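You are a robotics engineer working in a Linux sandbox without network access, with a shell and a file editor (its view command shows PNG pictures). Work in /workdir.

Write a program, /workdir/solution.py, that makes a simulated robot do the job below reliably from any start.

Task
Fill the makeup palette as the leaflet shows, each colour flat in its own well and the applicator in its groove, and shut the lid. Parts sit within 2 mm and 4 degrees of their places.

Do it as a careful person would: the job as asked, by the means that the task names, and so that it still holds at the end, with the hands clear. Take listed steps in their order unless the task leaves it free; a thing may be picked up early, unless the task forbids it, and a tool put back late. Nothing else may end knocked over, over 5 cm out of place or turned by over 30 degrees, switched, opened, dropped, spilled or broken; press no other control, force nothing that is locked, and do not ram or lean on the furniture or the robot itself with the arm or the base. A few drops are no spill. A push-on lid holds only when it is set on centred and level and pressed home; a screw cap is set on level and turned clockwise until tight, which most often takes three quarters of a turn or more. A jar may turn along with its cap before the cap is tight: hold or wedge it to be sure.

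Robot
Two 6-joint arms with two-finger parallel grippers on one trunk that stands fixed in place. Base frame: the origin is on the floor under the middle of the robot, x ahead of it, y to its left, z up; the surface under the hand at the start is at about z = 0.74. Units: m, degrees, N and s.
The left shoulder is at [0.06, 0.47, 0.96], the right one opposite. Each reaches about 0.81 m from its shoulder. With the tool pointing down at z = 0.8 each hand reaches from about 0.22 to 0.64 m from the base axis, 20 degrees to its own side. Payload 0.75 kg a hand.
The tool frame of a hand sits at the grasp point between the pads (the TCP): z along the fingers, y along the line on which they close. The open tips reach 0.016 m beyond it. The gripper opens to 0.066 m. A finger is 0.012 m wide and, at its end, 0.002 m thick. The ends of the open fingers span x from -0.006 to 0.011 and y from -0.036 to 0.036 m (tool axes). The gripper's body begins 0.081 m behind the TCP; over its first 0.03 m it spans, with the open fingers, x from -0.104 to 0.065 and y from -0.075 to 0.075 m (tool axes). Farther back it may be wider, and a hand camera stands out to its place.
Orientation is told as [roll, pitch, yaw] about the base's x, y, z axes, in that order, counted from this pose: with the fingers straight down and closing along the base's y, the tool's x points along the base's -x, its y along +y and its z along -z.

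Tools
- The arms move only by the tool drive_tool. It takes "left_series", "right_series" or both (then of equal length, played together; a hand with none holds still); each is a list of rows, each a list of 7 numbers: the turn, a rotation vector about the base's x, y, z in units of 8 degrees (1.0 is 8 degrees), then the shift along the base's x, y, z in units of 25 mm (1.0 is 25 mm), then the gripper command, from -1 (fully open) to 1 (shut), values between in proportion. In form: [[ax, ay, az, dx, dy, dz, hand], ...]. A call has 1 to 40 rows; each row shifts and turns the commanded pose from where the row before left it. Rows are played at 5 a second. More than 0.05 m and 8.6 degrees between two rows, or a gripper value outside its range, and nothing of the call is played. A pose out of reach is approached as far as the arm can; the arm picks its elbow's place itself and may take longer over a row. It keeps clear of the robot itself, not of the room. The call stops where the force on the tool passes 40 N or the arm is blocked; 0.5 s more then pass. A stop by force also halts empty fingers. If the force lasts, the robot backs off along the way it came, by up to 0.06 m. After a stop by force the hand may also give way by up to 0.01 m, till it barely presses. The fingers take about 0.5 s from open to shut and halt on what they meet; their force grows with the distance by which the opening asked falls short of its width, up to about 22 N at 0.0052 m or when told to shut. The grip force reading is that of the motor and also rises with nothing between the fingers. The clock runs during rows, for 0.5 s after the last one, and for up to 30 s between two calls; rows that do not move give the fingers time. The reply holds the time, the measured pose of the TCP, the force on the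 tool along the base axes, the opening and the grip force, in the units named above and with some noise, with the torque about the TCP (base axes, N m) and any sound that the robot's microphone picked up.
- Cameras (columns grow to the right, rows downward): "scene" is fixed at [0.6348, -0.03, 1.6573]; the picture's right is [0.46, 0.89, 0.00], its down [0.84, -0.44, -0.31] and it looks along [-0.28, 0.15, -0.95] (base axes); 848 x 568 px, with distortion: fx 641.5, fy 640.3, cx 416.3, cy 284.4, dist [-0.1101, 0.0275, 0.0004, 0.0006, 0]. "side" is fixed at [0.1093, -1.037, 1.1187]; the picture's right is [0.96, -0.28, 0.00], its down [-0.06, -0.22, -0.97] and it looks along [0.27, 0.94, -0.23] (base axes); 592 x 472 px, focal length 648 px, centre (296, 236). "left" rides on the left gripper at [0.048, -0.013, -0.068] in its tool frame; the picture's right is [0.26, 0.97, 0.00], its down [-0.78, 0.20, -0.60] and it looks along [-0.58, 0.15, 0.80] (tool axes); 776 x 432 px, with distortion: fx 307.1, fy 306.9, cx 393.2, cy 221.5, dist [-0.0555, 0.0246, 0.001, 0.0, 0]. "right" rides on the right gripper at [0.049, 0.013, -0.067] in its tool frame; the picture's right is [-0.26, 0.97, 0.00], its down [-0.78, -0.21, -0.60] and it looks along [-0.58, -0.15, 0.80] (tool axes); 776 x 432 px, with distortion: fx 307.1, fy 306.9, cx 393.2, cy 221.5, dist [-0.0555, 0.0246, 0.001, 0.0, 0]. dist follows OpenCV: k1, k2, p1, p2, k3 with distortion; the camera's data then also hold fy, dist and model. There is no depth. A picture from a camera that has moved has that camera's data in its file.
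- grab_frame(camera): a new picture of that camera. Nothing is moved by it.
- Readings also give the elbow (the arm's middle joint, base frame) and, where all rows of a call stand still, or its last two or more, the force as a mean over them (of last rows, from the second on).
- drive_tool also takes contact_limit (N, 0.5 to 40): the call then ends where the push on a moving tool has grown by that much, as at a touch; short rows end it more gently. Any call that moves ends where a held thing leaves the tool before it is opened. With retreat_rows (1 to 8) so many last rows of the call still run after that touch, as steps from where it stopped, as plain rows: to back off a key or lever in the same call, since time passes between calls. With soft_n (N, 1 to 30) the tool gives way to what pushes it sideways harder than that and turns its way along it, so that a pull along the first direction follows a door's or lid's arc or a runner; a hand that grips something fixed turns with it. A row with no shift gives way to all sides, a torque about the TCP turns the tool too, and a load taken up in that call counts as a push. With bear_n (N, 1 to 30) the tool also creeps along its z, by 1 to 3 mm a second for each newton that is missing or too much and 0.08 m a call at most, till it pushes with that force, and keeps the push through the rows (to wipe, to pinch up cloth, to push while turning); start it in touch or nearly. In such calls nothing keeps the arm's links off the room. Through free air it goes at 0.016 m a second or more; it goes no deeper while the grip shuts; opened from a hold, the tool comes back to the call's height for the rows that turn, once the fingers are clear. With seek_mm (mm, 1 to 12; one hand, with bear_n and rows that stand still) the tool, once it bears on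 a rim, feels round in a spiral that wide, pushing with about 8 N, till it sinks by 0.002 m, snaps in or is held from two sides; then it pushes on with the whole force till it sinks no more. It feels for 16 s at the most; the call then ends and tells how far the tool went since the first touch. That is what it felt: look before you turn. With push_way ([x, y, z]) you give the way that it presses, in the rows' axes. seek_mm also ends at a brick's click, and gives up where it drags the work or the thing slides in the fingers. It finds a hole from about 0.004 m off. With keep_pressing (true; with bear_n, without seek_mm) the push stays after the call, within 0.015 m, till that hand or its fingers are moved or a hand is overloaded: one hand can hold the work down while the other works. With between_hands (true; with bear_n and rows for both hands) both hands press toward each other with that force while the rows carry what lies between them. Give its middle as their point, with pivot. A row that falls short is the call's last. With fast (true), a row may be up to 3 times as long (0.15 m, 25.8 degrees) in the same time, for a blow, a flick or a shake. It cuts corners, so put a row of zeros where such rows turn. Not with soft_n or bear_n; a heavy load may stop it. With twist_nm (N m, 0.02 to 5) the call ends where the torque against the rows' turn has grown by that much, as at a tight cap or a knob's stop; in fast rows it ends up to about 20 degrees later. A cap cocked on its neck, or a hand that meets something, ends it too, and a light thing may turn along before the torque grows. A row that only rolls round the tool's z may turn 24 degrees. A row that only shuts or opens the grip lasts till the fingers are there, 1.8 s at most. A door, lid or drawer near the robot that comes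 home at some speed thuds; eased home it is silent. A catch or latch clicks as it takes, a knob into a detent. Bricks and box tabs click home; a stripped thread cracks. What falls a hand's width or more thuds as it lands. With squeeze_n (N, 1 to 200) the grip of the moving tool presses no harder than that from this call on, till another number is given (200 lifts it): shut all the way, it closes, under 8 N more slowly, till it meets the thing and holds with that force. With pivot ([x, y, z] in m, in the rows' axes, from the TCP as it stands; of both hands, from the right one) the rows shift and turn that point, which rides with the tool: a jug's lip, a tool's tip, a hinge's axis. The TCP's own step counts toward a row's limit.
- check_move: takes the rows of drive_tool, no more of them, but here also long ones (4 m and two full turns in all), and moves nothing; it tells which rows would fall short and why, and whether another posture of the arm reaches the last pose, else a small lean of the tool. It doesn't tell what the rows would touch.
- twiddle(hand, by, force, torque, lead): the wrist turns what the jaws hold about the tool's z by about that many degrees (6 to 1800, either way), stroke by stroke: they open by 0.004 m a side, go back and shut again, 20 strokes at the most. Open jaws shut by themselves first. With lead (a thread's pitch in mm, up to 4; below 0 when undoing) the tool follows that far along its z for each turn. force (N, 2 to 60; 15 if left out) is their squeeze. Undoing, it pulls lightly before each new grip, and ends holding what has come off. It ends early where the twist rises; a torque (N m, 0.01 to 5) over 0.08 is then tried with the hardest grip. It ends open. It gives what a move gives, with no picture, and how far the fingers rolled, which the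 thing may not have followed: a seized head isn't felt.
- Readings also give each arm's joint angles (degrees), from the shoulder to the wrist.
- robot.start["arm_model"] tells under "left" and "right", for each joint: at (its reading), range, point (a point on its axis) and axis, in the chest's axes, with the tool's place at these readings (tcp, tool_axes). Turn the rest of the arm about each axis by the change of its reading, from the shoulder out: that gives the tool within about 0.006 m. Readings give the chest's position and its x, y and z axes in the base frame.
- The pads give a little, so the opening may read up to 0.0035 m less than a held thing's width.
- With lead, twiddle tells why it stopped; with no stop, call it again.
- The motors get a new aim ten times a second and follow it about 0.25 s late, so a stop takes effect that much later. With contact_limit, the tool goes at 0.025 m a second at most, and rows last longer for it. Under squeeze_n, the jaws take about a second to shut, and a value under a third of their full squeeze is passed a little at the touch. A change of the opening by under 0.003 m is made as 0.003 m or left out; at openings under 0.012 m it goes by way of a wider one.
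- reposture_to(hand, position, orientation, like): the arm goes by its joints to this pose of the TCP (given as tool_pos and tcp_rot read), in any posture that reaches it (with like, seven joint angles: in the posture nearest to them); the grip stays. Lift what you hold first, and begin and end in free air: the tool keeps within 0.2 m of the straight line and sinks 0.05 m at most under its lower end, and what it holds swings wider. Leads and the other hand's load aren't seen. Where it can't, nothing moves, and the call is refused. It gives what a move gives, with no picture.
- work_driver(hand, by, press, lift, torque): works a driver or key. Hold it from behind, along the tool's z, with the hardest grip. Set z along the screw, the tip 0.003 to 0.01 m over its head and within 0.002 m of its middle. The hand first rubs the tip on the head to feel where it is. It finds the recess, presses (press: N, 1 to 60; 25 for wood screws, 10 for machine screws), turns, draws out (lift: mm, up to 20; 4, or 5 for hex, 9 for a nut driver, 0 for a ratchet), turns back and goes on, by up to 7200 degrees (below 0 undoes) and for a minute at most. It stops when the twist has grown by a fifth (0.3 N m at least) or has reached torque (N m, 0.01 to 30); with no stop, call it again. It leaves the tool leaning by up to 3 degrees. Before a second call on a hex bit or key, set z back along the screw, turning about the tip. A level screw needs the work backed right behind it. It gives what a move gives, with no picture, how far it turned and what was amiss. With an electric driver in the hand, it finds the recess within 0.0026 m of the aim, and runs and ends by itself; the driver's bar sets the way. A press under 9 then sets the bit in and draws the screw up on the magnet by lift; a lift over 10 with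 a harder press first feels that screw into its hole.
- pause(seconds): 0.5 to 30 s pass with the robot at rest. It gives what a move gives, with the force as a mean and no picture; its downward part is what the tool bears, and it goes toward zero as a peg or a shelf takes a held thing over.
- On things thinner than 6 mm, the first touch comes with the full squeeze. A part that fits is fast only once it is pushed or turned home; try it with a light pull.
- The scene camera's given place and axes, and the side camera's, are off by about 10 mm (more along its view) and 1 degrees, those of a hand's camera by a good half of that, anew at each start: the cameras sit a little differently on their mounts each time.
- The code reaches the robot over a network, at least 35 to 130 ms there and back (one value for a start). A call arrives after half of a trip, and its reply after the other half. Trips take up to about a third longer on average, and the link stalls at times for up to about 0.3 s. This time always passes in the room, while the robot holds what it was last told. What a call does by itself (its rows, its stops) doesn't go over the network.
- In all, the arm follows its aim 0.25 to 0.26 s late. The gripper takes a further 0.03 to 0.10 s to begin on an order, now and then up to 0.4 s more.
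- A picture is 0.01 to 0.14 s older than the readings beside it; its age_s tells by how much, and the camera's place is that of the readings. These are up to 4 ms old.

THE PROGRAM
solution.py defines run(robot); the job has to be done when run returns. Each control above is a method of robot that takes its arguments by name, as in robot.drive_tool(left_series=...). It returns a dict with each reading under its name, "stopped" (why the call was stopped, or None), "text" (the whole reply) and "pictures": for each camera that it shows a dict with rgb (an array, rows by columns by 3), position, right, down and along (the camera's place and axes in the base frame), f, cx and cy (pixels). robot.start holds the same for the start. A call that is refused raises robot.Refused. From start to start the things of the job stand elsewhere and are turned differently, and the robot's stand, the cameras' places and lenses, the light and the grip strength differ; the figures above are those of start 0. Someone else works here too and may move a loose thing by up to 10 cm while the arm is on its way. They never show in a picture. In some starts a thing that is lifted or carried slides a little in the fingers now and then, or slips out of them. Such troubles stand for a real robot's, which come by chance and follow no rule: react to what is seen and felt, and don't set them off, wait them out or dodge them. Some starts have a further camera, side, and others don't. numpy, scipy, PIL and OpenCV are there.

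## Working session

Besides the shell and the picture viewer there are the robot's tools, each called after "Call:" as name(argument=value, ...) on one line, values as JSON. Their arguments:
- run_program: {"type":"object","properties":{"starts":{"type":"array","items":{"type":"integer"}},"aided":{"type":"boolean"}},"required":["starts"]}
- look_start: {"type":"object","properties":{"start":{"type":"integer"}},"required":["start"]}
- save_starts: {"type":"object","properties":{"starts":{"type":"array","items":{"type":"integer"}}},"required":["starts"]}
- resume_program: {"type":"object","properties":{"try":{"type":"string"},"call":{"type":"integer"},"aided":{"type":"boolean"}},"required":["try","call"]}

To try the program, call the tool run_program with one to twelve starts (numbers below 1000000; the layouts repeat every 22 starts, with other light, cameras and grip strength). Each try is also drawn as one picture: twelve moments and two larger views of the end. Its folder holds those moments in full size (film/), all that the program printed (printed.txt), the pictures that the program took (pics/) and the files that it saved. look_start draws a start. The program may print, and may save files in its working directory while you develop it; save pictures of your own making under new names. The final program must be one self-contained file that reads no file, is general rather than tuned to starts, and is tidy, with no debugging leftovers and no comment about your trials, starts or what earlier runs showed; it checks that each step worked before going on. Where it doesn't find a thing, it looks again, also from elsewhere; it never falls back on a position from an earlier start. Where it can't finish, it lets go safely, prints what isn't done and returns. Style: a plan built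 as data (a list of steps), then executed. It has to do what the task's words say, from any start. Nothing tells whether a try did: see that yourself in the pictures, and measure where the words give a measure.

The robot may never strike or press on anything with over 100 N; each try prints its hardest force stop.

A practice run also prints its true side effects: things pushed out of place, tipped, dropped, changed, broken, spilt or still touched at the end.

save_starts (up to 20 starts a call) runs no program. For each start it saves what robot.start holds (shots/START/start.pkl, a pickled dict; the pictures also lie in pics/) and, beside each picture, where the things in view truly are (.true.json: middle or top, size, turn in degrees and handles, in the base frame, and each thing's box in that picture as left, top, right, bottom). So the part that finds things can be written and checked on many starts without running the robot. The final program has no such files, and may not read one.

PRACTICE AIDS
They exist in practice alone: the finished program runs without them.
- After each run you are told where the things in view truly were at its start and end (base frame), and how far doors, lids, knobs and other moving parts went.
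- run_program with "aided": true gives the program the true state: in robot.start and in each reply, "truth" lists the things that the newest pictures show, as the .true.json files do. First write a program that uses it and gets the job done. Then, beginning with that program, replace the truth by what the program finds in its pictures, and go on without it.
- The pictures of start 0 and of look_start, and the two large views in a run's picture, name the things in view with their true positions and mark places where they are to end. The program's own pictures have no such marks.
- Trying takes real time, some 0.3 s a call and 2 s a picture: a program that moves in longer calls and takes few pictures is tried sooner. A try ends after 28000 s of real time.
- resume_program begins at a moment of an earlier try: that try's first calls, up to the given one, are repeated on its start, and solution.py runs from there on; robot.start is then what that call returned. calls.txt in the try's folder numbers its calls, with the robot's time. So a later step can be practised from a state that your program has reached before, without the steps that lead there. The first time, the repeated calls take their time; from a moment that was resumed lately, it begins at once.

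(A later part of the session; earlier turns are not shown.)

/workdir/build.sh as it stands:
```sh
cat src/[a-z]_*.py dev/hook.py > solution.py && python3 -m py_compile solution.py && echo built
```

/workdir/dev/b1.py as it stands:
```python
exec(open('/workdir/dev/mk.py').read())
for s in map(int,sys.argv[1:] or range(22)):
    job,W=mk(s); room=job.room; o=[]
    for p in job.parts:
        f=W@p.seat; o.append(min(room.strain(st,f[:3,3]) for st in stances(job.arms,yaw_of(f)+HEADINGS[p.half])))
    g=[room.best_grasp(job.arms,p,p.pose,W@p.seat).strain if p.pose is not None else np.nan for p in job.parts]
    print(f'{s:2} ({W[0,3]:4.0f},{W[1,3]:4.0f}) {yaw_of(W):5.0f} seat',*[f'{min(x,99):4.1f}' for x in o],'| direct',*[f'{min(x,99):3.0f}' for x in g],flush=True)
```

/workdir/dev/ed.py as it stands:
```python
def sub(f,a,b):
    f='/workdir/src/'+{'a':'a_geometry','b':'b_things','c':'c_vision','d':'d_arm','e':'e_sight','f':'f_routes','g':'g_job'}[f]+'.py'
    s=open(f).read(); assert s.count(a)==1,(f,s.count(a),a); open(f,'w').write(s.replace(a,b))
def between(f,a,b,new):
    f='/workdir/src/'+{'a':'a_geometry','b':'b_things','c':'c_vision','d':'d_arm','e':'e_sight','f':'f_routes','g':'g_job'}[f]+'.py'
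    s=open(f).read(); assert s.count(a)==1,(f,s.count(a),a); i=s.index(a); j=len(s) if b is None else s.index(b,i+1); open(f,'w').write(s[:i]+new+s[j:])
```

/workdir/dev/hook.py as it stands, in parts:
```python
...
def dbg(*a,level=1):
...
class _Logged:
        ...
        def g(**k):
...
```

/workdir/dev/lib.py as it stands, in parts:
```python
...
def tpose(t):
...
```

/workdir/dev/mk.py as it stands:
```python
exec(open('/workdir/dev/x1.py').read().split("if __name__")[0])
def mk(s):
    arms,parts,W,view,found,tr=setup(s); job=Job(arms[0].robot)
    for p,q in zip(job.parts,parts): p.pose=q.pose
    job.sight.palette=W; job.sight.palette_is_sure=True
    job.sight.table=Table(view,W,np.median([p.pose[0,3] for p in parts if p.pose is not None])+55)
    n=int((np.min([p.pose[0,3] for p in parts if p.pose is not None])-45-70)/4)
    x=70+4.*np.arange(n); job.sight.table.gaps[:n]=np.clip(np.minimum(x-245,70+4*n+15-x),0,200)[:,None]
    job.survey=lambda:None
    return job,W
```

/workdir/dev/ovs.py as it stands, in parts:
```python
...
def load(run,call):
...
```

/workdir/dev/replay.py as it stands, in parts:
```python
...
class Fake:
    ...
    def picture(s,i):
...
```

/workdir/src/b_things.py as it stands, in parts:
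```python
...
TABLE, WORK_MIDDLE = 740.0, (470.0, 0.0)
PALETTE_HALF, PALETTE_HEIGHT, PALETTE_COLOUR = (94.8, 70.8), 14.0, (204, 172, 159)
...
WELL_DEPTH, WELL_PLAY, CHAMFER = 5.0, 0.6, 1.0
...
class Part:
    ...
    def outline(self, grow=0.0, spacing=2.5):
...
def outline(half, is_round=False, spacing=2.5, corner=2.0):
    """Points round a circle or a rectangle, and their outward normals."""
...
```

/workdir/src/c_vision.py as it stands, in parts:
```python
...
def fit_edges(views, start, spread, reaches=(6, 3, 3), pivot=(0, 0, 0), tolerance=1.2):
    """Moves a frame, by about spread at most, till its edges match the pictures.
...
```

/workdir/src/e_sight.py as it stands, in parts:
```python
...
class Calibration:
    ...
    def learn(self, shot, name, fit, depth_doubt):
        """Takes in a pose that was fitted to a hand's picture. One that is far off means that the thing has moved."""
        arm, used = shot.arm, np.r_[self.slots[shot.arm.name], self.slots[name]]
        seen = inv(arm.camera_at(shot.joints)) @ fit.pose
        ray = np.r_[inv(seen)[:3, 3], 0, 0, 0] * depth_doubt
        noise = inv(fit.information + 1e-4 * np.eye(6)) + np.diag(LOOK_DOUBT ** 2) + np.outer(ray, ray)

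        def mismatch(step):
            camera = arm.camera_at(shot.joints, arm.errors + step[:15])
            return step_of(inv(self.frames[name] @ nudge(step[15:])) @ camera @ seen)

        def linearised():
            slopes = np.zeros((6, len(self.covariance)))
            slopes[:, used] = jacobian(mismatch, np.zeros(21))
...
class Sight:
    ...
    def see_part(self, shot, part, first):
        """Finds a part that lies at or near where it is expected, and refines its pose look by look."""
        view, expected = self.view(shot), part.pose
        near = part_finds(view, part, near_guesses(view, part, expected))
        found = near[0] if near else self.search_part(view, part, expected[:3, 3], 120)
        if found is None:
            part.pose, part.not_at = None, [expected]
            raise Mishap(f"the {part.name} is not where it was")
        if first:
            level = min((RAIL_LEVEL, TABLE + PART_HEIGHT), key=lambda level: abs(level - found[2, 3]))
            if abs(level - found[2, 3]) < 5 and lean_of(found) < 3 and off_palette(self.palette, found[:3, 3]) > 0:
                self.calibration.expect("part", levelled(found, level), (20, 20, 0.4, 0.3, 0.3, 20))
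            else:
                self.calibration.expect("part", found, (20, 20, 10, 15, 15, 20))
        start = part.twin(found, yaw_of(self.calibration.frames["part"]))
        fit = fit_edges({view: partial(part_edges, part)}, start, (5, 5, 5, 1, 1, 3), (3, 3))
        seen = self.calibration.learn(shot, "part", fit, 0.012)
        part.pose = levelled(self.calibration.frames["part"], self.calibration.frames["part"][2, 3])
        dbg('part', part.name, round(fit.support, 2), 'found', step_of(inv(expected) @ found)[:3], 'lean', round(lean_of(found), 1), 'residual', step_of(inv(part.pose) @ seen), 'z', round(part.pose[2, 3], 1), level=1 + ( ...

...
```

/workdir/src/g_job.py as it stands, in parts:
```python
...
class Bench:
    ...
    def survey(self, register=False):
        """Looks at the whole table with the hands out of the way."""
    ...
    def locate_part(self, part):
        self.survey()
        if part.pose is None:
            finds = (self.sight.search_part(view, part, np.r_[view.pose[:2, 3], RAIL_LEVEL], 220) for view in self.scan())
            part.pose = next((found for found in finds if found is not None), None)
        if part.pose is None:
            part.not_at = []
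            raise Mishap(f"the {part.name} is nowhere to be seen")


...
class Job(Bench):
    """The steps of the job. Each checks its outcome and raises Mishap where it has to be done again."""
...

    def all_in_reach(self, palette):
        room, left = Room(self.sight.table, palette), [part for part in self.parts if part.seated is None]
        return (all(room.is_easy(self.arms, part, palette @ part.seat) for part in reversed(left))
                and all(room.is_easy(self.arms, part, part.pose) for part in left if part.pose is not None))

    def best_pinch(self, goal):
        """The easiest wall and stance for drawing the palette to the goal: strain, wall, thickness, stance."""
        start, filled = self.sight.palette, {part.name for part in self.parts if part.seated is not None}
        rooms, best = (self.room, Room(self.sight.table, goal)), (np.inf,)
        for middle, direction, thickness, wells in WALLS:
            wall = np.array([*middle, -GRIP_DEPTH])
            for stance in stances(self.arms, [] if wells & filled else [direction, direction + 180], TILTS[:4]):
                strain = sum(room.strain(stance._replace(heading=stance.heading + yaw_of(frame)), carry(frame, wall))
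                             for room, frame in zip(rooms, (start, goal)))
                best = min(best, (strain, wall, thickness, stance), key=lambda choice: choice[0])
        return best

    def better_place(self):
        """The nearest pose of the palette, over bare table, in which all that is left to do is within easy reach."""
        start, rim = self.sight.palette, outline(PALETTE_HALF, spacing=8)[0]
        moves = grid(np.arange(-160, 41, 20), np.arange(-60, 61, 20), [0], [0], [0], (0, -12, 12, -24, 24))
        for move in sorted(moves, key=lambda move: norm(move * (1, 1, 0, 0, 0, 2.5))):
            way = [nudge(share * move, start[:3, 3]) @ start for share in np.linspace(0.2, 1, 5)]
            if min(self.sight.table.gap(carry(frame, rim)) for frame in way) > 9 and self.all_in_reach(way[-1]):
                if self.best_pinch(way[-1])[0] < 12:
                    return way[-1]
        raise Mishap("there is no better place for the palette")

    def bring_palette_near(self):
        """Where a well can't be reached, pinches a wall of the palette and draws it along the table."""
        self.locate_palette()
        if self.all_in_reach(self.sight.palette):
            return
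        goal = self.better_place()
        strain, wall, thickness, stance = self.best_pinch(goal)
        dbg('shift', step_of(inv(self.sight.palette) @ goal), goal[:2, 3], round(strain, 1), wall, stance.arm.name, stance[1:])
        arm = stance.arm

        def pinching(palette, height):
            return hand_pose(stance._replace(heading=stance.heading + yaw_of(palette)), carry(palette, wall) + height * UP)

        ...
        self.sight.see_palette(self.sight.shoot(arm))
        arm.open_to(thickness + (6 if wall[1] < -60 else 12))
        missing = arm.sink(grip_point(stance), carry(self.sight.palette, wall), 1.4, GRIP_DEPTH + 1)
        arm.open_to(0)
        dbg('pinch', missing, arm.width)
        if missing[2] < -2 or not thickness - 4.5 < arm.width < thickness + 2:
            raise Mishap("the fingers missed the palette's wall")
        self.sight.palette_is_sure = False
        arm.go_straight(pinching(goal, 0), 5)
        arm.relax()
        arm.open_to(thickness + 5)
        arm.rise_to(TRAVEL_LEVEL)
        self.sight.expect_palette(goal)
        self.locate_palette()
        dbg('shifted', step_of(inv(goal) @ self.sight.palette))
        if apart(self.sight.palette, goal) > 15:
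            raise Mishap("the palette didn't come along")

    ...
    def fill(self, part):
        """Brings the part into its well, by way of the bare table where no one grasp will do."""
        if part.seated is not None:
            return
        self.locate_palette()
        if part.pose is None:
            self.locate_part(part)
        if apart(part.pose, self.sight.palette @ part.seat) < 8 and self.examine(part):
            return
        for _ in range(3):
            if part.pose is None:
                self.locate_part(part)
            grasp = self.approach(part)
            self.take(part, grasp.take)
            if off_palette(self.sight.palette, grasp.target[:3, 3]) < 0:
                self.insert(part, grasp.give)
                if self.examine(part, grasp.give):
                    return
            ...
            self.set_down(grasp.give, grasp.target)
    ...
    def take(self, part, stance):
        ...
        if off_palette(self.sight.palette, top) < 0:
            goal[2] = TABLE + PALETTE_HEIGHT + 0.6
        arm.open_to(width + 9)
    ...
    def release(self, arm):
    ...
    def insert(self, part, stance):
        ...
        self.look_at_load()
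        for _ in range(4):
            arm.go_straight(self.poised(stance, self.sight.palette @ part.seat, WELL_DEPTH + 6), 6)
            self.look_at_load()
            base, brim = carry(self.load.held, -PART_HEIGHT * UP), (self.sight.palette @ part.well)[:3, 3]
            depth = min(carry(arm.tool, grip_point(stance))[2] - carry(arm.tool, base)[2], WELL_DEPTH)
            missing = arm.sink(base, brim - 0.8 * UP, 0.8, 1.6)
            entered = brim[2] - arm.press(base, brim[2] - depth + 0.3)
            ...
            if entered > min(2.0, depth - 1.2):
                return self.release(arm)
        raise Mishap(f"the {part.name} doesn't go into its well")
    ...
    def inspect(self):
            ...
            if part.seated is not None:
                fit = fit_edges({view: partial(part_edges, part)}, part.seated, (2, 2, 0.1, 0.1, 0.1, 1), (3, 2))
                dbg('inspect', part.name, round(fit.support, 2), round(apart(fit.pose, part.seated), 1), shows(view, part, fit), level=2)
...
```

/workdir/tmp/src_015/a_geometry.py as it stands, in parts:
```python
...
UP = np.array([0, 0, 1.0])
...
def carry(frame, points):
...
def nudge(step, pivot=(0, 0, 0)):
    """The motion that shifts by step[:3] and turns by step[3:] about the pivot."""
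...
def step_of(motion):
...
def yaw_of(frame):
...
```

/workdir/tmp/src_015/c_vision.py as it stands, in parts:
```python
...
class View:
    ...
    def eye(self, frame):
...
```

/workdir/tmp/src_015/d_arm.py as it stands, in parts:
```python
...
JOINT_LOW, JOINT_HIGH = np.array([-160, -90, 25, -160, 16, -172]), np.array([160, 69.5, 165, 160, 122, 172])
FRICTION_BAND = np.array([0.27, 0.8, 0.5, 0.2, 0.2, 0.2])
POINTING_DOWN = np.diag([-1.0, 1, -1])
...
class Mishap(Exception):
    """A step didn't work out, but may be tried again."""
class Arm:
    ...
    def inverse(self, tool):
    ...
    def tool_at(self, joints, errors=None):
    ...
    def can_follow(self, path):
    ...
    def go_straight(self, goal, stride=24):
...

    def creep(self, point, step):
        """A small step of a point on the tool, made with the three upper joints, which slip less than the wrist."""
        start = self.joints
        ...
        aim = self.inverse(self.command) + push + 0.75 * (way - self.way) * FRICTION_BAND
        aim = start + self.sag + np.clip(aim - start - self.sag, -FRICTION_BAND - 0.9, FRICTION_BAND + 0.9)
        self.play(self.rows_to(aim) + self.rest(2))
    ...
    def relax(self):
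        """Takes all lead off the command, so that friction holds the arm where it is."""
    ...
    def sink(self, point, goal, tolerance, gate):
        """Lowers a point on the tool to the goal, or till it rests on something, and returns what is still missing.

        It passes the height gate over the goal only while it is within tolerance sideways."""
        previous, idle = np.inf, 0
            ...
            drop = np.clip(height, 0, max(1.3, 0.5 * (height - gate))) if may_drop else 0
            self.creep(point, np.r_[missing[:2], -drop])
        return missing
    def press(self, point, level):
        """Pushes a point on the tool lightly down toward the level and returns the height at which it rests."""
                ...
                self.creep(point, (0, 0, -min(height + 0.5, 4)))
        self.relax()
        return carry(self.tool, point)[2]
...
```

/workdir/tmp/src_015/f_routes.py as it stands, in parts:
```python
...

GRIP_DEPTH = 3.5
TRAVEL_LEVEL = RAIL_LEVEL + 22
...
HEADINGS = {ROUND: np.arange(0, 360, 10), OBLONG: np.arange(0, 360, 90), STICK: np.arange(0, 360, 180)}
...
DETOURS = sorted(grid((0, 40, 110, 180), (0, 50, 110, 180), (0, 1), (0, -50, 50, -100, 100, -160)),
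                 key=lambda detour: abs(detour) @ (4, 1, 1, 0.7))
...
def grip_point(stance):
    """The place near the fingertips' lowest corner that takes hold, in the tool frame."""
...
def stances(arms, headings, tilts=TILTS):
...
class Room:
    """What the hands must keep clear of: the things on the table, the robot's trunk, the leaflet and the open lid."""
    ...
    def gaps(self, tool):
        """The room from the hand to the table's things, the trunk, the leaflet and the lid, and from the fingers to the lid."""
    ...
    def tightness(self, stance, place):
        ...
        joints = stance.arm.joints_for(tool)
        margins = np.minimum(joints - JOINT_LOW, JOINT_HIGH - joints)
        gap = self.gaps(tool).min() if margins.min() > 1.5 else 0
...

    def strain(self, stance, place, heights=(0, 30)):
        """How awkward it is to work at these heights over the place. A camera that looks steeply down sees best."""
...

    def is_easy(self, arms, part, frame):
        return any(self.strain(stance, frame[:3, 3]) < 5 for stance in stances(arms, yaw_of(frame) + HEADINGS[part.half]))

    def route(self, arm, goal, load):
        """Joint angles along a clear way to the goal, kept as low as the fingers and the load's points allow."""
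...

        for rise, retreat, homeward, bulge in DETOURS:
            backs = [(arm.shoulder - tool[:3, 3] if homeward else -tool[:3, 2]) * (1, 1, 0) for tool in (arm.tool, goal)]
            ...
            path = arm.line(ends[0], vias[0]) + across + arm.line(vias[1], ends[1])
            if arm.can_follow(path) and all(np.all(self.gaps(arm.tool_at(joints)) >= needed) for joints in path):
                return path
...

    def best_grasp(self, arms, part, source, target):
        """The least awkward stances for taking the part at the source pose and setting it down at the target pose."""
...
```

View /workdir/tmp/m.png

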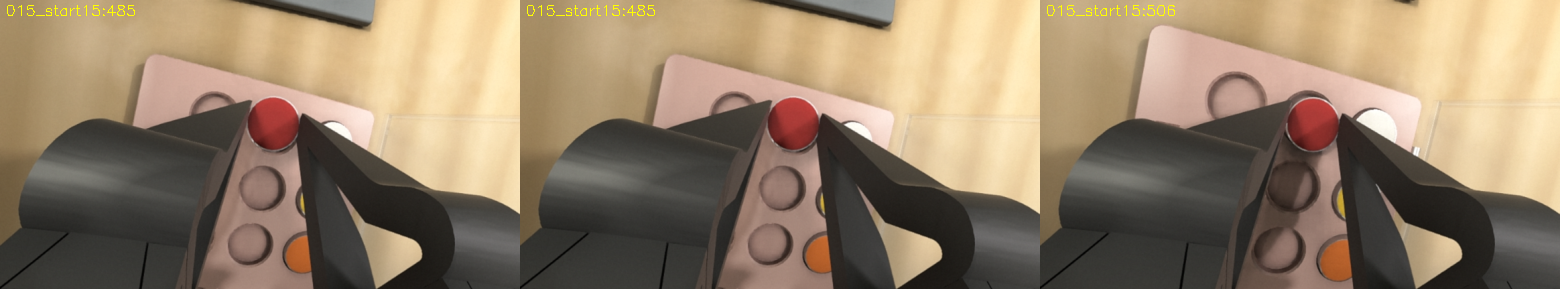

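```bash
cd /workdir; python3 - <<'EOF'
import pickle,re,numpy as np
for s in (0,1,4,15):
    L=pickle.load(open(f'runs/015_start{s}/log.pkl','rb')); arm=None; o=[]
    for l in open(f'runs/015_start{s}/debug.txt'):
        m=re.match(r'\[(\d+)\] (grasp|grip|at release)\S* (\S+) (\S+)',l)
        if not m: continue
        if m[2]=='grasp': arm=m[4]; continue
        c=int(m[1]); j=L[c][2][arm+'_joint angles']; F=max(np.linalg.norm(L[k][2].get(arm+'_ft_force',[0])) for k in range(c-12,c+1))
        x=f'{m[2][0]}{j[1]:.0f}/{j[3]:.0f}/F{F:.0f}'
        if not o or o[-1][:4]!=x[:4]: o.append(x)
    print(s,*o)
EOF
```

```text
0 a52/68/F16 g37/97/F11 a58/55/F19 a59/53/F17 a63/49/F21 g31/110/F9 a50/71/F16 g46/79/F14 a54/64/F17 g34/103/F9 a58/56/F19 g30/112/F10 a45/82/F18 a47/77/F14 g33/106/F11 a51/69/F17 g35/101/F10 a52/67/F17 a53/65/F24 g36/105/F10 a51/73/F20 a53/66/F25 g36/103/F9 a51/73/F15 g31/110/F9 a49/74/F18 a48/79/F21 g47/77/F13 a45/82/F14 g40/95/F13 a44/87/F17 a45/86/F14 a46/80/F18 g48/78/F13 a44/88/F11 g55/61/F15 a48/77/F16
1 g68/39/F20 a58/59/F21 g62/49/F22 a55/64/F17 g58/55/F18 a59/52/F21 g55/63/F15 a54/62/F15 g37/100/F11 a60/55/F18 g60/54/F19 a66/43/F23 a63/51/F19 g51/69/F16 g49/76/F13 a56/58/F16 g41/88/F12 a58/55/F18 g48/78/F10 a60/54/F21 g48/82/F13 a65/46/F19 a49/74/F12 a53/66/F14 g53/65/F15 a46/80/F12 a45/82/F13 g45/85/F12 a45/81/F11 g53/67/F14 a45/81/F12 g45/86/F12 a45/82/F13
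4 g59/52/F17 a62/48/F21 g56/58/F16 a62/47/F18 g63/49/F21 a62/53/F17 g61/51/F18 a48/78/F14 g57/59/F14 a44/88/F11 g65/45/F23 a40/99/F13 a54/63/F15 g47/84/F14 a68/42/F26 g61/50/F17 a43/88/F12 g60/49/F16 g44/88/F10 a56/60/F17 g35/105/F9 g39/96/F9 a50/71/F16 a51/70/F16 g27/118/F9 a59/53/F16 g41/89/F11 a66/40/F20 g53/68/F13 a44/87/F17 a45/86/F11
15 g42/90/F11 g56/65/F15 a61/53/F19 a63/51/F19 g39/97/F11 a69/36/F23 a68/37/F27 g51/73/F15 a68/36/F27 g30/116/F10 a69/34/F24 a66/45/F23 g54/62/F16 a64/42/F22 a62/47/F21 a68/36/F24 g50/78/F13 a64/48/F19 g40/96/F11 a57/57/F18 g40/94/F11 a61/51/F21 g38/96/F11 a58/56/F20 g48/78/F14 g56/58/F18 a64/41/F22 g42/95/F11 g22/134/F9 a52/67/F16 g58/57/F17 g57/55/F17 a63/41/F23 g57/55/F18 a63/41/F23
```

```bash
cd /workdir; python3 - <<'EOF'
exec(open('dev/ed.py').read())
# ---- arm
sub('d',"FRICTION_BAND = ","JOINT_SPARE = np.array([2, 3, 12, 2, 2, 2])       # kept free at work, for pressing and for sane force readings\nFRICTION_BAND = ")
sub('d','''    def creep(self, point, step):
        """A small step of a point on the tool, made with the three upper joints, which slip less than the wrist."""''',
'''    def creep(self, point, step, lead=0.9):
        """A small step of a point on the tool, made with the three upper joints, which slip less than the wrist.

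        No joint's command leads by more than so many degrees beyond its friction, which bounds the force."""''')
sub('d',"-FRICTION_BAND - 0.9, FRICTION_BAND + 0.9)","-FRICTION_BAND - lead, FRICTION_BAND + lead)")
sub('d','''        It passes the height gate over the goal only while it is within tolerance sideways."""''',
'''        It passes the height gate over the goal only while it is within tolerance sideways, and then lets itself be guided."""''')
sub('d','''            self.creep(point, np.r_[missing[:2], -drop])''','''            self.creep(point, np.r_[missing[:2] * (aside > tolerance or height > gate), -drop])''')
between('d',"        for _ in range(3):\n            height = carry(self.tool, point)[2] - level","        self.relax()",'''        for _ in range(4):
            height = carry(self.tool, point)[2] - level
            dbg('press', round(height, 2), self.inverse(self.command) - self.joints - self.sag, level=2)
            if height > 0.6:
                self.creep(point, (0, 0, -min(height + 1, 4)), lead=1.3)
''')
# ---- routes
sub('f',"GRIP_DEPTH = 3.5","GRIP_DEPTH, TIP_OVERHANG = 3.1, 1.1      # how far the grip lies under a top, and the fingers' corner under the grip")
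between('f',"        margins = np.minimum(joints - JOINT_LOW","    def strain",'''        margins = np.minimum(joints - JOINT_LOW, JOINT_HIGH - joints) - JOINT_SPARE
        gap = self.gaps(tool).min() if margins.min() > 0 else 0
        return np.inf if gap < 6 else np.square(np.maximum(13 - margins, 0) / 10).sum() + (max(28 - gap, 0) / 10) ** 2

''')
between('f',"    def is_easy","    def route",'''    def is_easy(self, arms, part, frame, limit):
        options = stances(arms, yaw_of(frame) + HEADINGS[part.half])
        return any(self.strain(stance, frame[:3, 3]) < limit for stance in options)

''')
sub('f','''        for rise, retreat, homeward, bulge in DETOURS:''','''        best, least = None, 0.6
        for rise, retreat, homeward, bulge in DETOURS:''')
between('f',"            if arm.can_follow(path) and all(","    def best_grasp",'''            if arm.can_follow(path):
                lack = np.max([(needed - self.gaps(arm.tool_at(joints))) / np.maximum(needed, 1) for joints in path])
                best, least = (path, lack) if lack < least else (best, least)
            if least <= 0:
                break
        if best is None:
            raise Mishap(f"the {arm.name} arm has no clear way")
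        dbg('route', round(least, 2), rise, retreat, homeward, bulge, level=1 + (least <= 0))
        return best

''')
# ---- job
between('g',"    def all_in_reach","    def best_pinch",'''    def all_in_reach(self, palette, limit):
        room, left = Room(self.sight.table, palette), [part for part in self.parts if part.seated is None]
        return (all(room.is_easy(self.arms, part, palette @ part.seat, limit) for part in reversed(left))
                and all(room.is_easy(self.arms, part, part.pose, 9) for part in left if part.pose is not None))

''')
between('g',"        for move in sorted(moves","        raise Mishap(\"there is no better",'''        for limit, move in product((1.5, 3, 6), sorted(moves, key=lambda move: norm(move * (1, 1, 0, 0, 0, 2.5)))):
            way = [nudge(share * move, start[:3, 3]) @ start for share in np.linspace(0.2, 1, 5)]
            if min(self.sight.table.gap(carry(frame, rim)) for frame in way) > 9 and self.all_in_reach(way[-1], limit):
                if self.best_pinch(way[-1])[0] < 12:
                    return way[-1]
''')
sub('g',"        if self.all_in_reach(self.sight.palette):\n","        if self.all_in_reach(self.sight.palette, 6):\n")
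sub('g','''        arm.go_straight(pinching(goal, 0), 5)
''','''        start = self.sight.palette
        for share in (0.1, 0.25, 0.5, 0.75, 1, 1):      # each leg makes up for the drag that the one before has shown
            arm.go_straight(pinching(start @ nudge(share * step_of(inv(start) @ goal)), 0.5), 5)
''')
sub('g',"goal[2] = TABLE + PALETTE_HEIGHT + 0.6","goal[2] = TABLE + PALETTE_HEIGHT + TIP_OVERHANG")
between('g',"            depth = min(carry(arm.tool, grip_point","                return self.release(arm)",'''            depth = carry(arm.tool, grip_point(stance))[2] - TIP_OVERHANG - carry(arm.tool, base)[2]
            missing = arm.sink(base, brim - 0.8 * UP, 0.8, 1.6)
            entered = brim[2] - arm.press(base, brim[2] - min(depth, WELL_DEPTH))
            dbg('at release: free', round(depth, 1), 'missing', missing, 'entered', round(entered, 1))
            dbg('truth', part)
            if entered > (CHAMFER + np.clip(depth, 1.5, 3.4)) / 2:
''')
sub('g','''        if part.pose is None:
            part.not_at = []
''','''        if part.pose is None:
            part.pose, part.not_at = self.sight.palette @ part.seat, []     # the next try begins with a look at its well
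''')
sub('g','''fit = fit_edges({view: partial(part_edges, part)}, part.seated, (2, 2, 0.1, 0.1, 0.1, 1), (3, 2))''',
'''fit = fit_edges({view: partial(part_edges, part, sunk=True)}, part.seated, (2, 2, 0.1, 0.1, 0.1, 1), (3, 2))''')
sub('e','''noise = inv(fit.information + 1e-4 * np.eye(6))''','''noise = inv(0.3 * fit.information + 1e-4 * np.eye(6))''')
sub('e','''self.calibration.learn(shot, "part", fit, 0.012)''','''self.calibration.learn(shot, "part", fit, 0.015)''')
EOF
time python3 dev/b1.py 1 3 4 7 8 10 14 15 19; cat > dev/b3.py <<'EOF'
exec(open('/workdir/dev/mk.py').read())
job,W=mk(15); t=time.time(); g=job.better_place(); print(g[:2,3],yaw_of(g),time.time()-t,job.best_pinch(g)); room=Room(job.sight.table,g)
for p in job.parts:
    if p.pose is not None: b=room.best_grasp(job.arms,p,p.pose,g@p.seat); print(p.name,round(b.strain,1),end=', ')
EOF
python3 dev/b3.py
```

```text
 1 ( 510, -95)   -82 seat  0.5  0.2  0.2  0.0  0.0  0.0  0.0  0.0  0.0  0.2  0.0  0.0  0.0 | direct   4   1  99   1   2  99   1   1   4   1   0   0   2
 3 ( 505, -55)   -95 seat  0.9  0.9  0.4  0.1  0.0  0.0  0.0  0.0  0.0  0.2  0.0  0.0  0.0 | direct   2   3  99   1   1   3   0   0   1   1   0   0   2
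 4 ( 478,-125)  -171 seat  2.2  1.0  0.4  0.0  0.0  0.0  0.0  0.0  0.0  0.2  0.0  0.0  0.0 | direct   4   2   4   1   1   5   1  99   1  99   3   3   2
 7 ( 501, -92)   -97 seat  1.0  0.4  0.2  0.0  0.0  0.0  0.0  0.0  0.0  0.2  0.0  0.0  0.0 | direct   3   1  99   1   2  99   0   1   2   2   0   0   2
 8 ( 503,  41)   -97 seat  0.2  0.2  0.4  0.0  0.0  0.0  0.0  0.0  0.0  1.7  0.1  0.0  0.0 | direct   1   1   1   0   0   0   0   0   0   3   1   1   6
10 ( 453, -34)   175 seat  3.4  1.6  0.8  0.5  0.1  0.0  0.1  0.0  0.0  0.2  0.0  0.0  0.0 | direct   7   3   2   3   1   1   1   0   0  99   3   3   3
14 ( 511,  -9)   -94 seat  0.3  0.8  1.1  0.0  0.0  0.1  0.0  0.0  0.0  0.3  0.0  0.0  0.0 | direct   1   2   3   0   0   1   0   0   0   1   0   0   2
15 ( 538,   7)    79 seat  3.0  3.3  4.4  0.0  0.4  1.8  0.0  0.1  0.9 99.0  1.3  7.6 99.0 | direct  99  99  99  99  99  24  99  28   3  99  99  99  99
19 ( 497,  45)   -85 seat  0.2  0.2  0.5  0.0  0.0  0.0  0.0  0.0  0.0  1.1  0.2  0.0  0.0 | direct   1   1   1   0   0   0   0   0   0   2   1   1   5
real	1m2.467s
user	1m1.601s
sys	0m0.245s
Traceback (most recent call last):
  File "/workdir/dev/b3.py", line 2, in <module>
    job,W=mk(15); t=time.time(); g=job.better_place(); print(g[:2,3],yaw_of(g),time.time()-t,job.best_pinch(g)); room=Room(job.sight.table,g)
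                                   ~~~~~~~~~~~~~~~~^^
  File "/workdir/src/g_job.py", line 165, in better_place
    raise Mishap("there is no better place for the palette")
Mishap: there is no better place for the palette
```

```bash
cd /workdir; cat > dev/b3.py <<'EOF'
exec(open('/workdir/dev/ds.py').read())
R=Fake('/workdir/runs/015_start15',0); c=max(i for i in R.grabs if i<=40 and R.L[i][1]['camera']=='scene'); T={t['name']:t for t in R.L[c][2]['truth']}
class Rb:
    start=pickle.load(open('shots/15/start.pkl','rb'))
    def grab_frame(camera): return {'pictures':{'scene':R.picture(c)}}
job=Job(Rb); job.park=lambda *a:None; job.survey(); W=tpose(T['makeup palette']); job.sight.palette=W; view=job.survey(register=True)
rim=outline(PALETTE_HALF,spacing=8)[0]
if len(sys.argv)>1:
 for dyaw in (0,12):
  for dx in (0,-40,-60,-80,-100,-120,-140,-160):
    o=[]
    for dy in (-20,0,20):
        move=np.array([dx,dy,0,0,0,dyaw],float); way=[nudge(sh*move,W[:3,3])@W for sh in np.linspace(.2,1,5)]; g=way[-1]; room=Room(job.sight.table,g)
        gap=min(job.sight.table.gap(carry(f,rim)) for f in way)
        if gap<5: o.append('%-40s'%'--'); continue
        w=[min(room.strain(st,(g@p.seat)[:3,3]) for st in stances(job.arms,yaw_of(g)+HEADINGS[p.half])) for p in job.parts[:3]+job.parts[9:]]
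        o.append('%3.0f %s p%4.1f'%(gap,' '.join('%3.1f'%min(x,9.9) for x in w),min(99,job.best_pinch(g)[0])))
    print(dyaw,dx,' | '.join(o),flush=True)
t=time.time(); g=job.better_place(); print(g[:2,3],yaw_of(g),time.time()-t,job.best_pinch(g)); room=Room(job.sight.table,g)
for p in job.parts:
    if p.pose is not None: b=room.best_grasp(job.arms,p,p.pose,g@p.seat); print(p.name,round(b.strain,1),end=', ')
EOF
time python3 dev/b3.py 1
```

```text
0 0 --                                       |  19 3.0 3.3 4.4 9.9 1.3 7.6 9.9 p 6.5 | --                                      
0 -40 --                                       |  16 2.1 2.8 3.2 9.9 0.1 1.2 1.2 p 6.2 | --                                      
0 -60 --                                       |  15 1.5 2.5 3.0 2.8 0.1 0.3 0.5 p 6.2 | --                                      
0 -80 --                                       |  16 0.8 2.0 2.8 1.5 0.1 0.1 0.2 p 6.2 | --                                      
0 -100   8 0.3 0.9 2.0 1.5 0.1 0.0 0.0 p 6.2 |  16 0.5 1.5 2.4 1.3 0.1 0.0 0.1 p 6.2 |   7 0.8 2.0 1.6 0.6 0.1 0.0 0.1 p 6.2
0 -120   8 0.2 0.5 1.6 1.3 0.1 0.0 0.0 p 6.2 |  17 0.3 0.9 1.8 0.6 0.1 0.0 0.0 p 6.2 |   9 0.5 1.5 1.3 0.5 0.1 0.0 0.1 p 6.2
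0 -140   8 0.2 0.3 1.0 0.6 0.1 0.0 0.0 p 6.2 |  17 0.2 0.6 1.4 0.5 0.1 0.0 0.0 p 6.2 |  11 0.3 1.0 0.7 0.3 0.1 0.0 0.0 p 6.2
0 -160  12 0.2 0.2 0.6 0.5 0.1 0.0 0.0 p 6.2 |  16 0.2 0.4 0.8 0.3 0.1 0.0 0.0 p 6.2 |  12 0.2 0.6 0.5 0.2 0.1 0.0 0.0 p 6.2
12 0  15 3.3 3.7 9.9 9.9 0.3 1.8 9.9 p 6.2 |  21 3.5 4.4 9.9 9.9 0.2 1.0 9.9 p 6.2 |  10 3.8 9.9 3.8 9.9 0.1 0.5 9.9 p 6.2
12 -40  16 2.2 3.0 3.3 9.9 0.1 0.2 9.9 p 6.2 |  21 2.9 3.2 3.3 9.9 0.1 0.1 9.9 p 6.2 |   7 3.1 3.4 3.1 1.8 0.1 0.0 1.8 p 6.2
12 -60  16 1.4 2.7 3.1 9.9 0.1 0.0 1.4 p 6.2 |  20 2.1 3.0 3.0 1.7 0.1 0.0 1.3 p 6.2 |   7 2.8 3.2 2.9 1.4 0.1 0.0 0.6 p 6.2
12 -80  17 0.7 1.8 2.9 1.8 0.1 0.0 0.5 p 6.2 |  20 1.4 2.6 2.8 1.4 0.1 0.0 0.4 p 6.2 |   7 2.1 2.9 2.4 0.6 0.1 0.0 0.2 p 6.2
12 -100  17 0.5 1.2 2.5 1.4 0.1 0.0 0.1 p 6.2 |  20 0.7 2.0 2.4 0.6 0.1 0.0 0.1 p 6.2 |   6 1.4 2.6 1.6 0.5 0.1 0.0 0.1 p 6.2
12 -120  18 0.4 0.7 1.9 0.6 0.1 0.0 0.0 p 6.2 |  19 0.5 1.3 1.7 0.5 0.1 0.0 0.0 p 6.2 |   6 0.8 2.1 1.0 0.3 0.1 0.0 0.0 p 6.2
12 -140  20 0.2 0.5 1.2 0.5 0.1 0.0 0.0 p 6.3 |  18 0.4 0.7 1.1 0.3 0.1 0.0 0.0 p 6.3 |   6 0.5 1.5 0.6 0.2 0.1 0.0 0.0 p 6.3
12 -160  20 0.2 0.3 0.7 0.3 0.1 0.0 0.0 p 6.4 |  17 0.2 0.5 0.7 0.2 0.1 0.0 0.0 p 6.4 |   7 0.4 0.9 0.5 0.2 0.1 0.0 0.0 p 6.4
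[417.96   6.62] 102.99999999999999 5.245645523071289 (np.float64(6.692027876040946), array([58. , 26. , -3.1]), 8.7, Stance(arm=<__main__.Arm object at 0x7fbc6b5816a0>, camera_on_top=True, tilt=26, heading=180))
white 4.9, yellow 3.8, orange 2.3, red 0.8, purple 0.2, blue 0.2, green 0.9, brown 0.3, black 0.2, highlighter inf, blusher 1.2, bronzer 2.5, applicator 6.4, 
real	0m54.176s
user	0m53.098s
sys	0m0.693s
```

```bash
cd /workdir; sed -i 's/(0, -12, 12, -24, 24))/(0, -12, 12))/' src/g_job.py; sh build.sh
```

```text
built
```

Call:
run_program(starts=[15,0,5,16], aided=true)

```text
start 15: the program ran to its end; ended at 1355 s after 757 calls; force stops 0; side effects: none; picture: runs/016_start15/film.png
truly, at the start (base frame, m): makeup palette middle [0.536, 0.007, 0.748], turned 79.0 degrees; white eyeshadow pan middle [0.515, 0.16, 0.76], turned -90.0 degrees; yellow eyeshadow pan middle [0.46, 0.16, 0.76], turned -90.0 degrees; orange eyeshadow pan middle [0.57, 0.215, 0.76], turned -90.0 degrees; red eyeshadow pan middle [0.46, 0.27, 0.76], turned -90.0 degrees; purple eyeshadow pan middle [0.57, 0.16, 0.76], turned -90.0 degrees; blue eyeshadow pan middle [0.515, 0.27, 0.76], turned -90.0 degrees; green eyeshadow pan middle [0.46, 0.215, 0.76], turned -90.0 degrees; brown eyeshadow pan middle [0.57, 0.27, 0.76], turned -90.0 degrees; black eyeshadow pan middle [0.515, 0.215, 0.76], turned -90.0 degrees; highlighter pan middle [0.525, -0.164, 0.76], turned -85.0 degrees; blusher pan middle [0.47, -0.166, 0.76], turned -85.0 degrees; bronzer pan middle [0.58, -0.162, 0.76], turned -85.0 degrees; applicator middle [0.527, -0.229, 0.76], turned 2.0 degrees; palette lid middle [0.432, 0.027, 0.82], turned to 113.5 degrees (shut 0.0, open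 115.0); eyeshadow board middle [0.515, 0.215, 0.748], turned -90.0 degrees
truly, at the end (base frame, m): makeup palette middle [0.405, 0.018, 0.748], turned 76.0 degrees; white eyeshadow pan middle [0.349, -0.038, 0.753], turned -125.0 degrees; yellow eyeshadow pan middle [0.356, -0.002, 0.753], turned -105.0 degrees; orange eyeshadow pan middle [0.365, 0.033, 0.753], turned -159.0 degrees; red eyeshadow pan middle [0.383, -0.047, 0.753], turned -94.0 degrees; purple eyeshadow pan middle [0.392, -0.011, 0.753], turned -134.0 degrees; blue eyeshadow pan middle [0.4, 0.023, 0.753], turned -134.0 degrees; green eyeshadow pan middle [0.418, -0.054, 0.753], turned -94.0 degrees; brown eyeshadow pan middle [0.427, -0.02, 0.753], turned -124.0 degrees; black eyeshadow pan middle [0.435, 0.015, 0.753], turned -114.0 degrees; highlighter pan middle [0.378, 0.085, 0.753], turned 76.0 degrees; blusher pan middle [0.413, 0.077, 0.753], turned -104.0 degrees; bronzer pan middle [0.448, 0.068, 0.753], turned -104.0 degrees; applicator middle [0.462, 0.004, 0.753], turned -104.0 degrees; blue towel middle [0.376, -0.736, 0.745], its own corners [[0.371, -0.791, 0.748], [0.241, -0.905, 0.743], [0.483, -0.907, 0.743], [0.529, -0.609, 0.743]], 72% lying open; eyeshadow board middle [0.515, 0.215, 0.748], turned -90.0 degrees
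truly, parts that move: palette lid turns from 0 (shut) to 115 (open) degrees: 113.5 at the start, -0 to 115 on the way, -0 at the end
calibrate the right arm: the palette is not where it was
The palette is filled and shut.
calls 758 cpu 62.0

start 0: the program ran to its end; ended at 2046 s after 1243 calls; force stops 0; side effects: none; picture: runs/016_start0/film.png
truly, at the start (base frame, m): makeup palette middle [0.458, -0.007, 0.748], turned -91.0 degrees; white eyeshadow pan middle [0.465, 0.16, 0.76], turned -90.0 degrees; yellow eyeshadow pan middle [0.41, 0.16, 0.76], turned -90.0 degrees; orange eyeshadow pan middle [0.52, 0.215, 0.76], turned -90.0 degrees; red eyeshadow pan middle [0.41, 0.27, 0.76], turned -90.0 degrees; purple eyeshadow pan middle [0.52, 0.16, 0.76], turned -90.0 degrees; blue eyeshadow pan middle [0.465, 0.27, 0.76], turned -90.0 degrees; green eyeshadow pan middle [0.41, 0.215, 0.76], turned -90.0 degrees; brown eyeshadow pan middle [0.52, 0.27, 0.76], turned -90.0 degrees; black eyeshadow pan middle [0.465, 0.215, 0.76], turned -90.0 degrees; highlighter pan middle [0.465, -0.17, 0.76], turned -87.0 degrees; blusher pan middle [0.41, -0.17, 0.76], turned -87.0 degrees; bronzer pan middle [0.52, -0.17, 0.76], turned -87.0 degrees; applicator middle [0.465, -0.235, 0.76], turned 0.0 degrees; palette lid middle [0.563, -0.008, 0.82], turned to 112.8 degrees (shut 0.0, open 115.0); blusher board middle [0.465, -0.195, 0.748], turned -90.0 degrees
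truly, at the end (base frame, m): makeup palette middle [0.459, -0.008, 0.748], turned -91.0 degrees; white eyeshadow pan middle [0.502, 0.06, 0.753], turned -115.0 degrees; yellow eyeshadow pan middle [0.501, 0.024, 0.753], turned -123.0 degrees; orange eyeshadow pan middle [0.5, -0.013, 0.753], turned -115.0 degrees; red eyeshadow pan middle [0.466, 0.06, 0.753], turned -130.0 degrees; purple eyeshadow pan middle [0.465, 0.025, 0.753], turned -112.0 degrees; blue eyeshadow pan middle [0.464, -0.012, 0.753], turned -152.0 degrees; green eyeshadow pan middle [0.43, 0.062, 0.753], turned -123.0 degrees; brown eyeshadow pan middle [0.429, 0.026, 0.753], turned -131.0 degrees; black eyeshadow pan middle [0.428, -0.011, 0.753], turned -115.0 degrees; highlighter pan middle [0.499, -0.066, 0.753], turned -91.0 degrees; blusher pan middle [0.463, -0.065, 0.753], turned -91.0 degrees; bronzer pan middle [0.426, -0.064, 0.753], turned -92.0 degrees; applicator middle [0.4, -0.005, 0.753], turned -91.0 degrees; blue towel middle [0.326, -0.736, 0.745], its own corners [[0.32, -0.791, 0.748], [0.191, -0.905, 0.743], [0.433, -0.907, 0.743], [0.479, -0.609, 0.743]], 72% lying open; eyeshadow board middle [0.465, 0.215, 0.748], turned -90.0 degrees
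truly, parts that move: palette lid turns from 0 (shut) to 115 (open) degrees: 112.8 at the start, -0 to 115 on the way, -0 at the end
put the orange in its place: the orange doesn't lie flat in its well
put the orange in its place: the orange doesn't lie flat in its well
put the blue in its place: the blue doesn't lie flat in its well
put the blue in its place: the blue doesn't lie flat in its well
put the blue in its place: the fingers don't get round the blue
put the black in its place: the black doesn't lie flat in its well
put the black in its place: the fingers don't get round the black
put the blusher in its place: the blusher doesn't go into its well
put the applicator in its place: the applicator doesn't lie flat in its well
The palette is filled and shut.
calls 1244 cpu 130.2

start 5: the program ran to its end; ended at 995 s after 625 calls; force stops 0; side effects: none; picture: runs/016_start5/film.png
truly, at the start (base frame, m): makeup palette middle [0.487, -0.051, 0.748], turned -95.0 degrees; white eyeshadow pan middle [0.521, 0.11, 0.76], turned -85.0 degrees; yellow eyeshadow pan middle [0.467, 0.105, 0.76], turned -85.0 degrees; orange eyeshadow pan middle [0.572, 0.169, 0.76], turned -85.0 degrees; red eyeshadow pan middle [0.458, 0.215, 0.76], turned -85.0 degrees; purple eyeshadow pan middle [0.576, 0.114, 0.76], turned -85.0 degrees; blue eyeshadow pan middle [0.512, 0.219, 0.76], turned -85.0 degrees; green eyeshadow pan middle [0.462, 0.16, 0.76], turned -85.0 degrees; brown eyeshadow pan middle [0.567, 0.224, 0.76], turned -85.0 degrees; black eyeshadow pan middle [0.517, 0.164, 0.76], turned -85.0 degrees; highlighter pan middle [0.515, -0.22, 0.76], turned -87.0 degrees; blusher pan middle [0.46, -0.22, 0.76], turned -87.0 degrees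; bronzer pan middle [0.57, -0.22, 0.76], turned -87.0 degrees; applicator middle [0.515, -0.285, 0.76], turned 0.0 degrees; blusher board middle [0.515, -0.245, 0.748], turned -90.0 degrees; palette lid middle [0.591, -0.061, 0.82], turned to 112.8 degrees (shut 0.0, open 115.0)
truly, at the end (base frame, m): makeup palette middle [0.487, -0.052, 0.748], turned -95.0 degrees; white eyeshadow pan middle [0.535, 0.012, 0.753], turned -97.0 degrees; yellow eyeshadow pan middle [0.532, -0.024, 0.753], turned -98.0 degrees; orange eyeshadow pan middle [0.528, -0.06, 0.753], turned -132.0 degrees; red eyeshadow pan middle [0.499, 0.016, 0.753], turned -118.0 degrees; purple eyeshadow pan middle [0.496, -0.02, 0.753], turned -110.0 degrees; blue eyeshadow pan middle [0.492, -0.056, 0.753], turned -130.0 degrees; green eyeshadow pan middle [0.463, 0.019, 0.753], turned -100.0 degrees; brown eyeshadow pan middle [0.46, -0.018, 0.753], turned -121.0 degrees; black eyeshadow pan middle [0.457, -0.054, 0.753], turned -119.0 degrees; highlighter pan middle [0.523, -0.114, 0.753], turned -95.0 degrees; blusher pan middle [0.488, -0.111, 0.753], turned -95.0 degrees; bronzer pan middle [0.451, -0.107, 0.753], turned -95.0 degrees; applicator middle [0.428, -0.047, 0.753], turned -95.0 degrees; blue towel middle [0.376, -0.786, 0.745], its own corners [[0.37, -0.841, 0.748], [0.241, -0.955, 0.743], [0.483, -0.957, 0.743], [0.529, -0.659, 0.743]], 72% lying open; blusher board middle [0.515, -0.245, 0.748], turned -90.0 degrees
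truly, parts that move: palette lid turns from 0 (shut) to 115 (open) degrees: 112.8 at the start, -0 to 115 on the way, -0 at the end
The palette is filled and shut.
calls 626 cpu 35.7

start 16: the program ran to its end; ended at 1448 s after 872 calls; force stops 0; side effects: none; picture: runs/016_start16/film.png
truly, at the start (base frame, m): makeup palette middle [0.449, -0.112, 0.748], turned -93.0 degrees; white eyeshadow pan middle [0.467, 0.061, 0.76], turned -88.0 degrees; yellow eyeshadow pan middle [0.413, 0.059, 0.76], turned -88.0 degrees; orange eyeshadow pan middle [0.52, 0.118, 0.76], turned -88.0 degrees; red eyeshadow pan middle [0.408, 0.169, 0.76], turned -88.0 degrees; purple eyeshadow pan middle [0.522, 0.063, 0.76], turned -88.0 degrees; blue eyeshadow pan middle [0.463, 0.171, 0.76], turned -88.0 degrees; green eyeshadow pan middle [0.41, 0.114, 0.76], turned -88.0 degrees; brown eyeshadow pan middle [0.518, 0.173, 0.76], turned -88.0 degrees; black eyeshadow pan middle [0.465, 0.116, 0.76], turned -88.0 degrees; highlighter pan middle [0.465, -0.27, 0.76], turned -87.0 degrees; blusher pan middle [0.41, -0.27, 0.76], turned -87.0 degrees; bronzer pan middle [0.52, -0.27, 0.76], turned -87.0 degrees; applicator middle [0.465, -0.335, 0.76], turned 0.0 degrees; palette lid middle [0.553, -0.118, 0.82], turned to 112.8 degrees (shut 0.0, open 115.0); eyeshadow board middle [0.465, 0.116, 0.748], turned -88.0 degrees
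truly, at the end (base frame, m): makeup palette middle [0.45, -0.112, 0.748], turned -93.0 degrees; white eyeshadow pan middle [0.495, -0.047, 0.753], turned -121.0 degrees; yellow eyeshadow pan middle [0.493, -0.083, 0.753], turned -112.0 degrees; orange eyeshadow pan middle [0.491, -0.118, 0.753], turned -47.0 degrees; red eyeshadow pan middle [0.459, -0.045, 0.753], turned -111.0 degrees; purple eyeshadow pan middle [0.457, -0.08, 0.753], turned -110.0 degrees; blue eyeshadow pan middle [0.455, -0.117, 0.753], turned -142.0 degrees; green eyeshadow pan middle [0.423, -0.042, 0.753], turned -111.0 degrees; brown eyeshadow pan middle [0.421, -0.079, 0.753], turned -101.0 degrees; black eyeshadow pan middle [0.42, -0.115, 0.753], turned -81.0 degrees; highlighter pan middle [0.488, -0.172, 0.753], turned -93.0 degrees; blusher pan middle [0.452, -0.171, 0.753], turned -93.0 degrees; bronzer pan middle [0.415, -0.169, 0.753], turned -93.0 degrees; applicator middle [0.391, -0.109, 0.753], turned 87.0 degrees; blusher board middle [0.465, -0.295, 0.748], turned -90.0 degrees; heater plug middle [0.604, -0.36, 0.748], turned 90.0 degrees
truly, parts that move: palette lid turns from 0 (shut) to 115 (open) degrees: 112.8 at the start, -0 to 115 on the way, -0 at the end
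put the orange in its place: the orange doesn't lie flat in its well
put the green in its place: the green doesn't lie flat in its well
put the blusher in its place: the blusher doesn't go into its well
The palette is filled and shut.
calls 873 cpu 72.8
```

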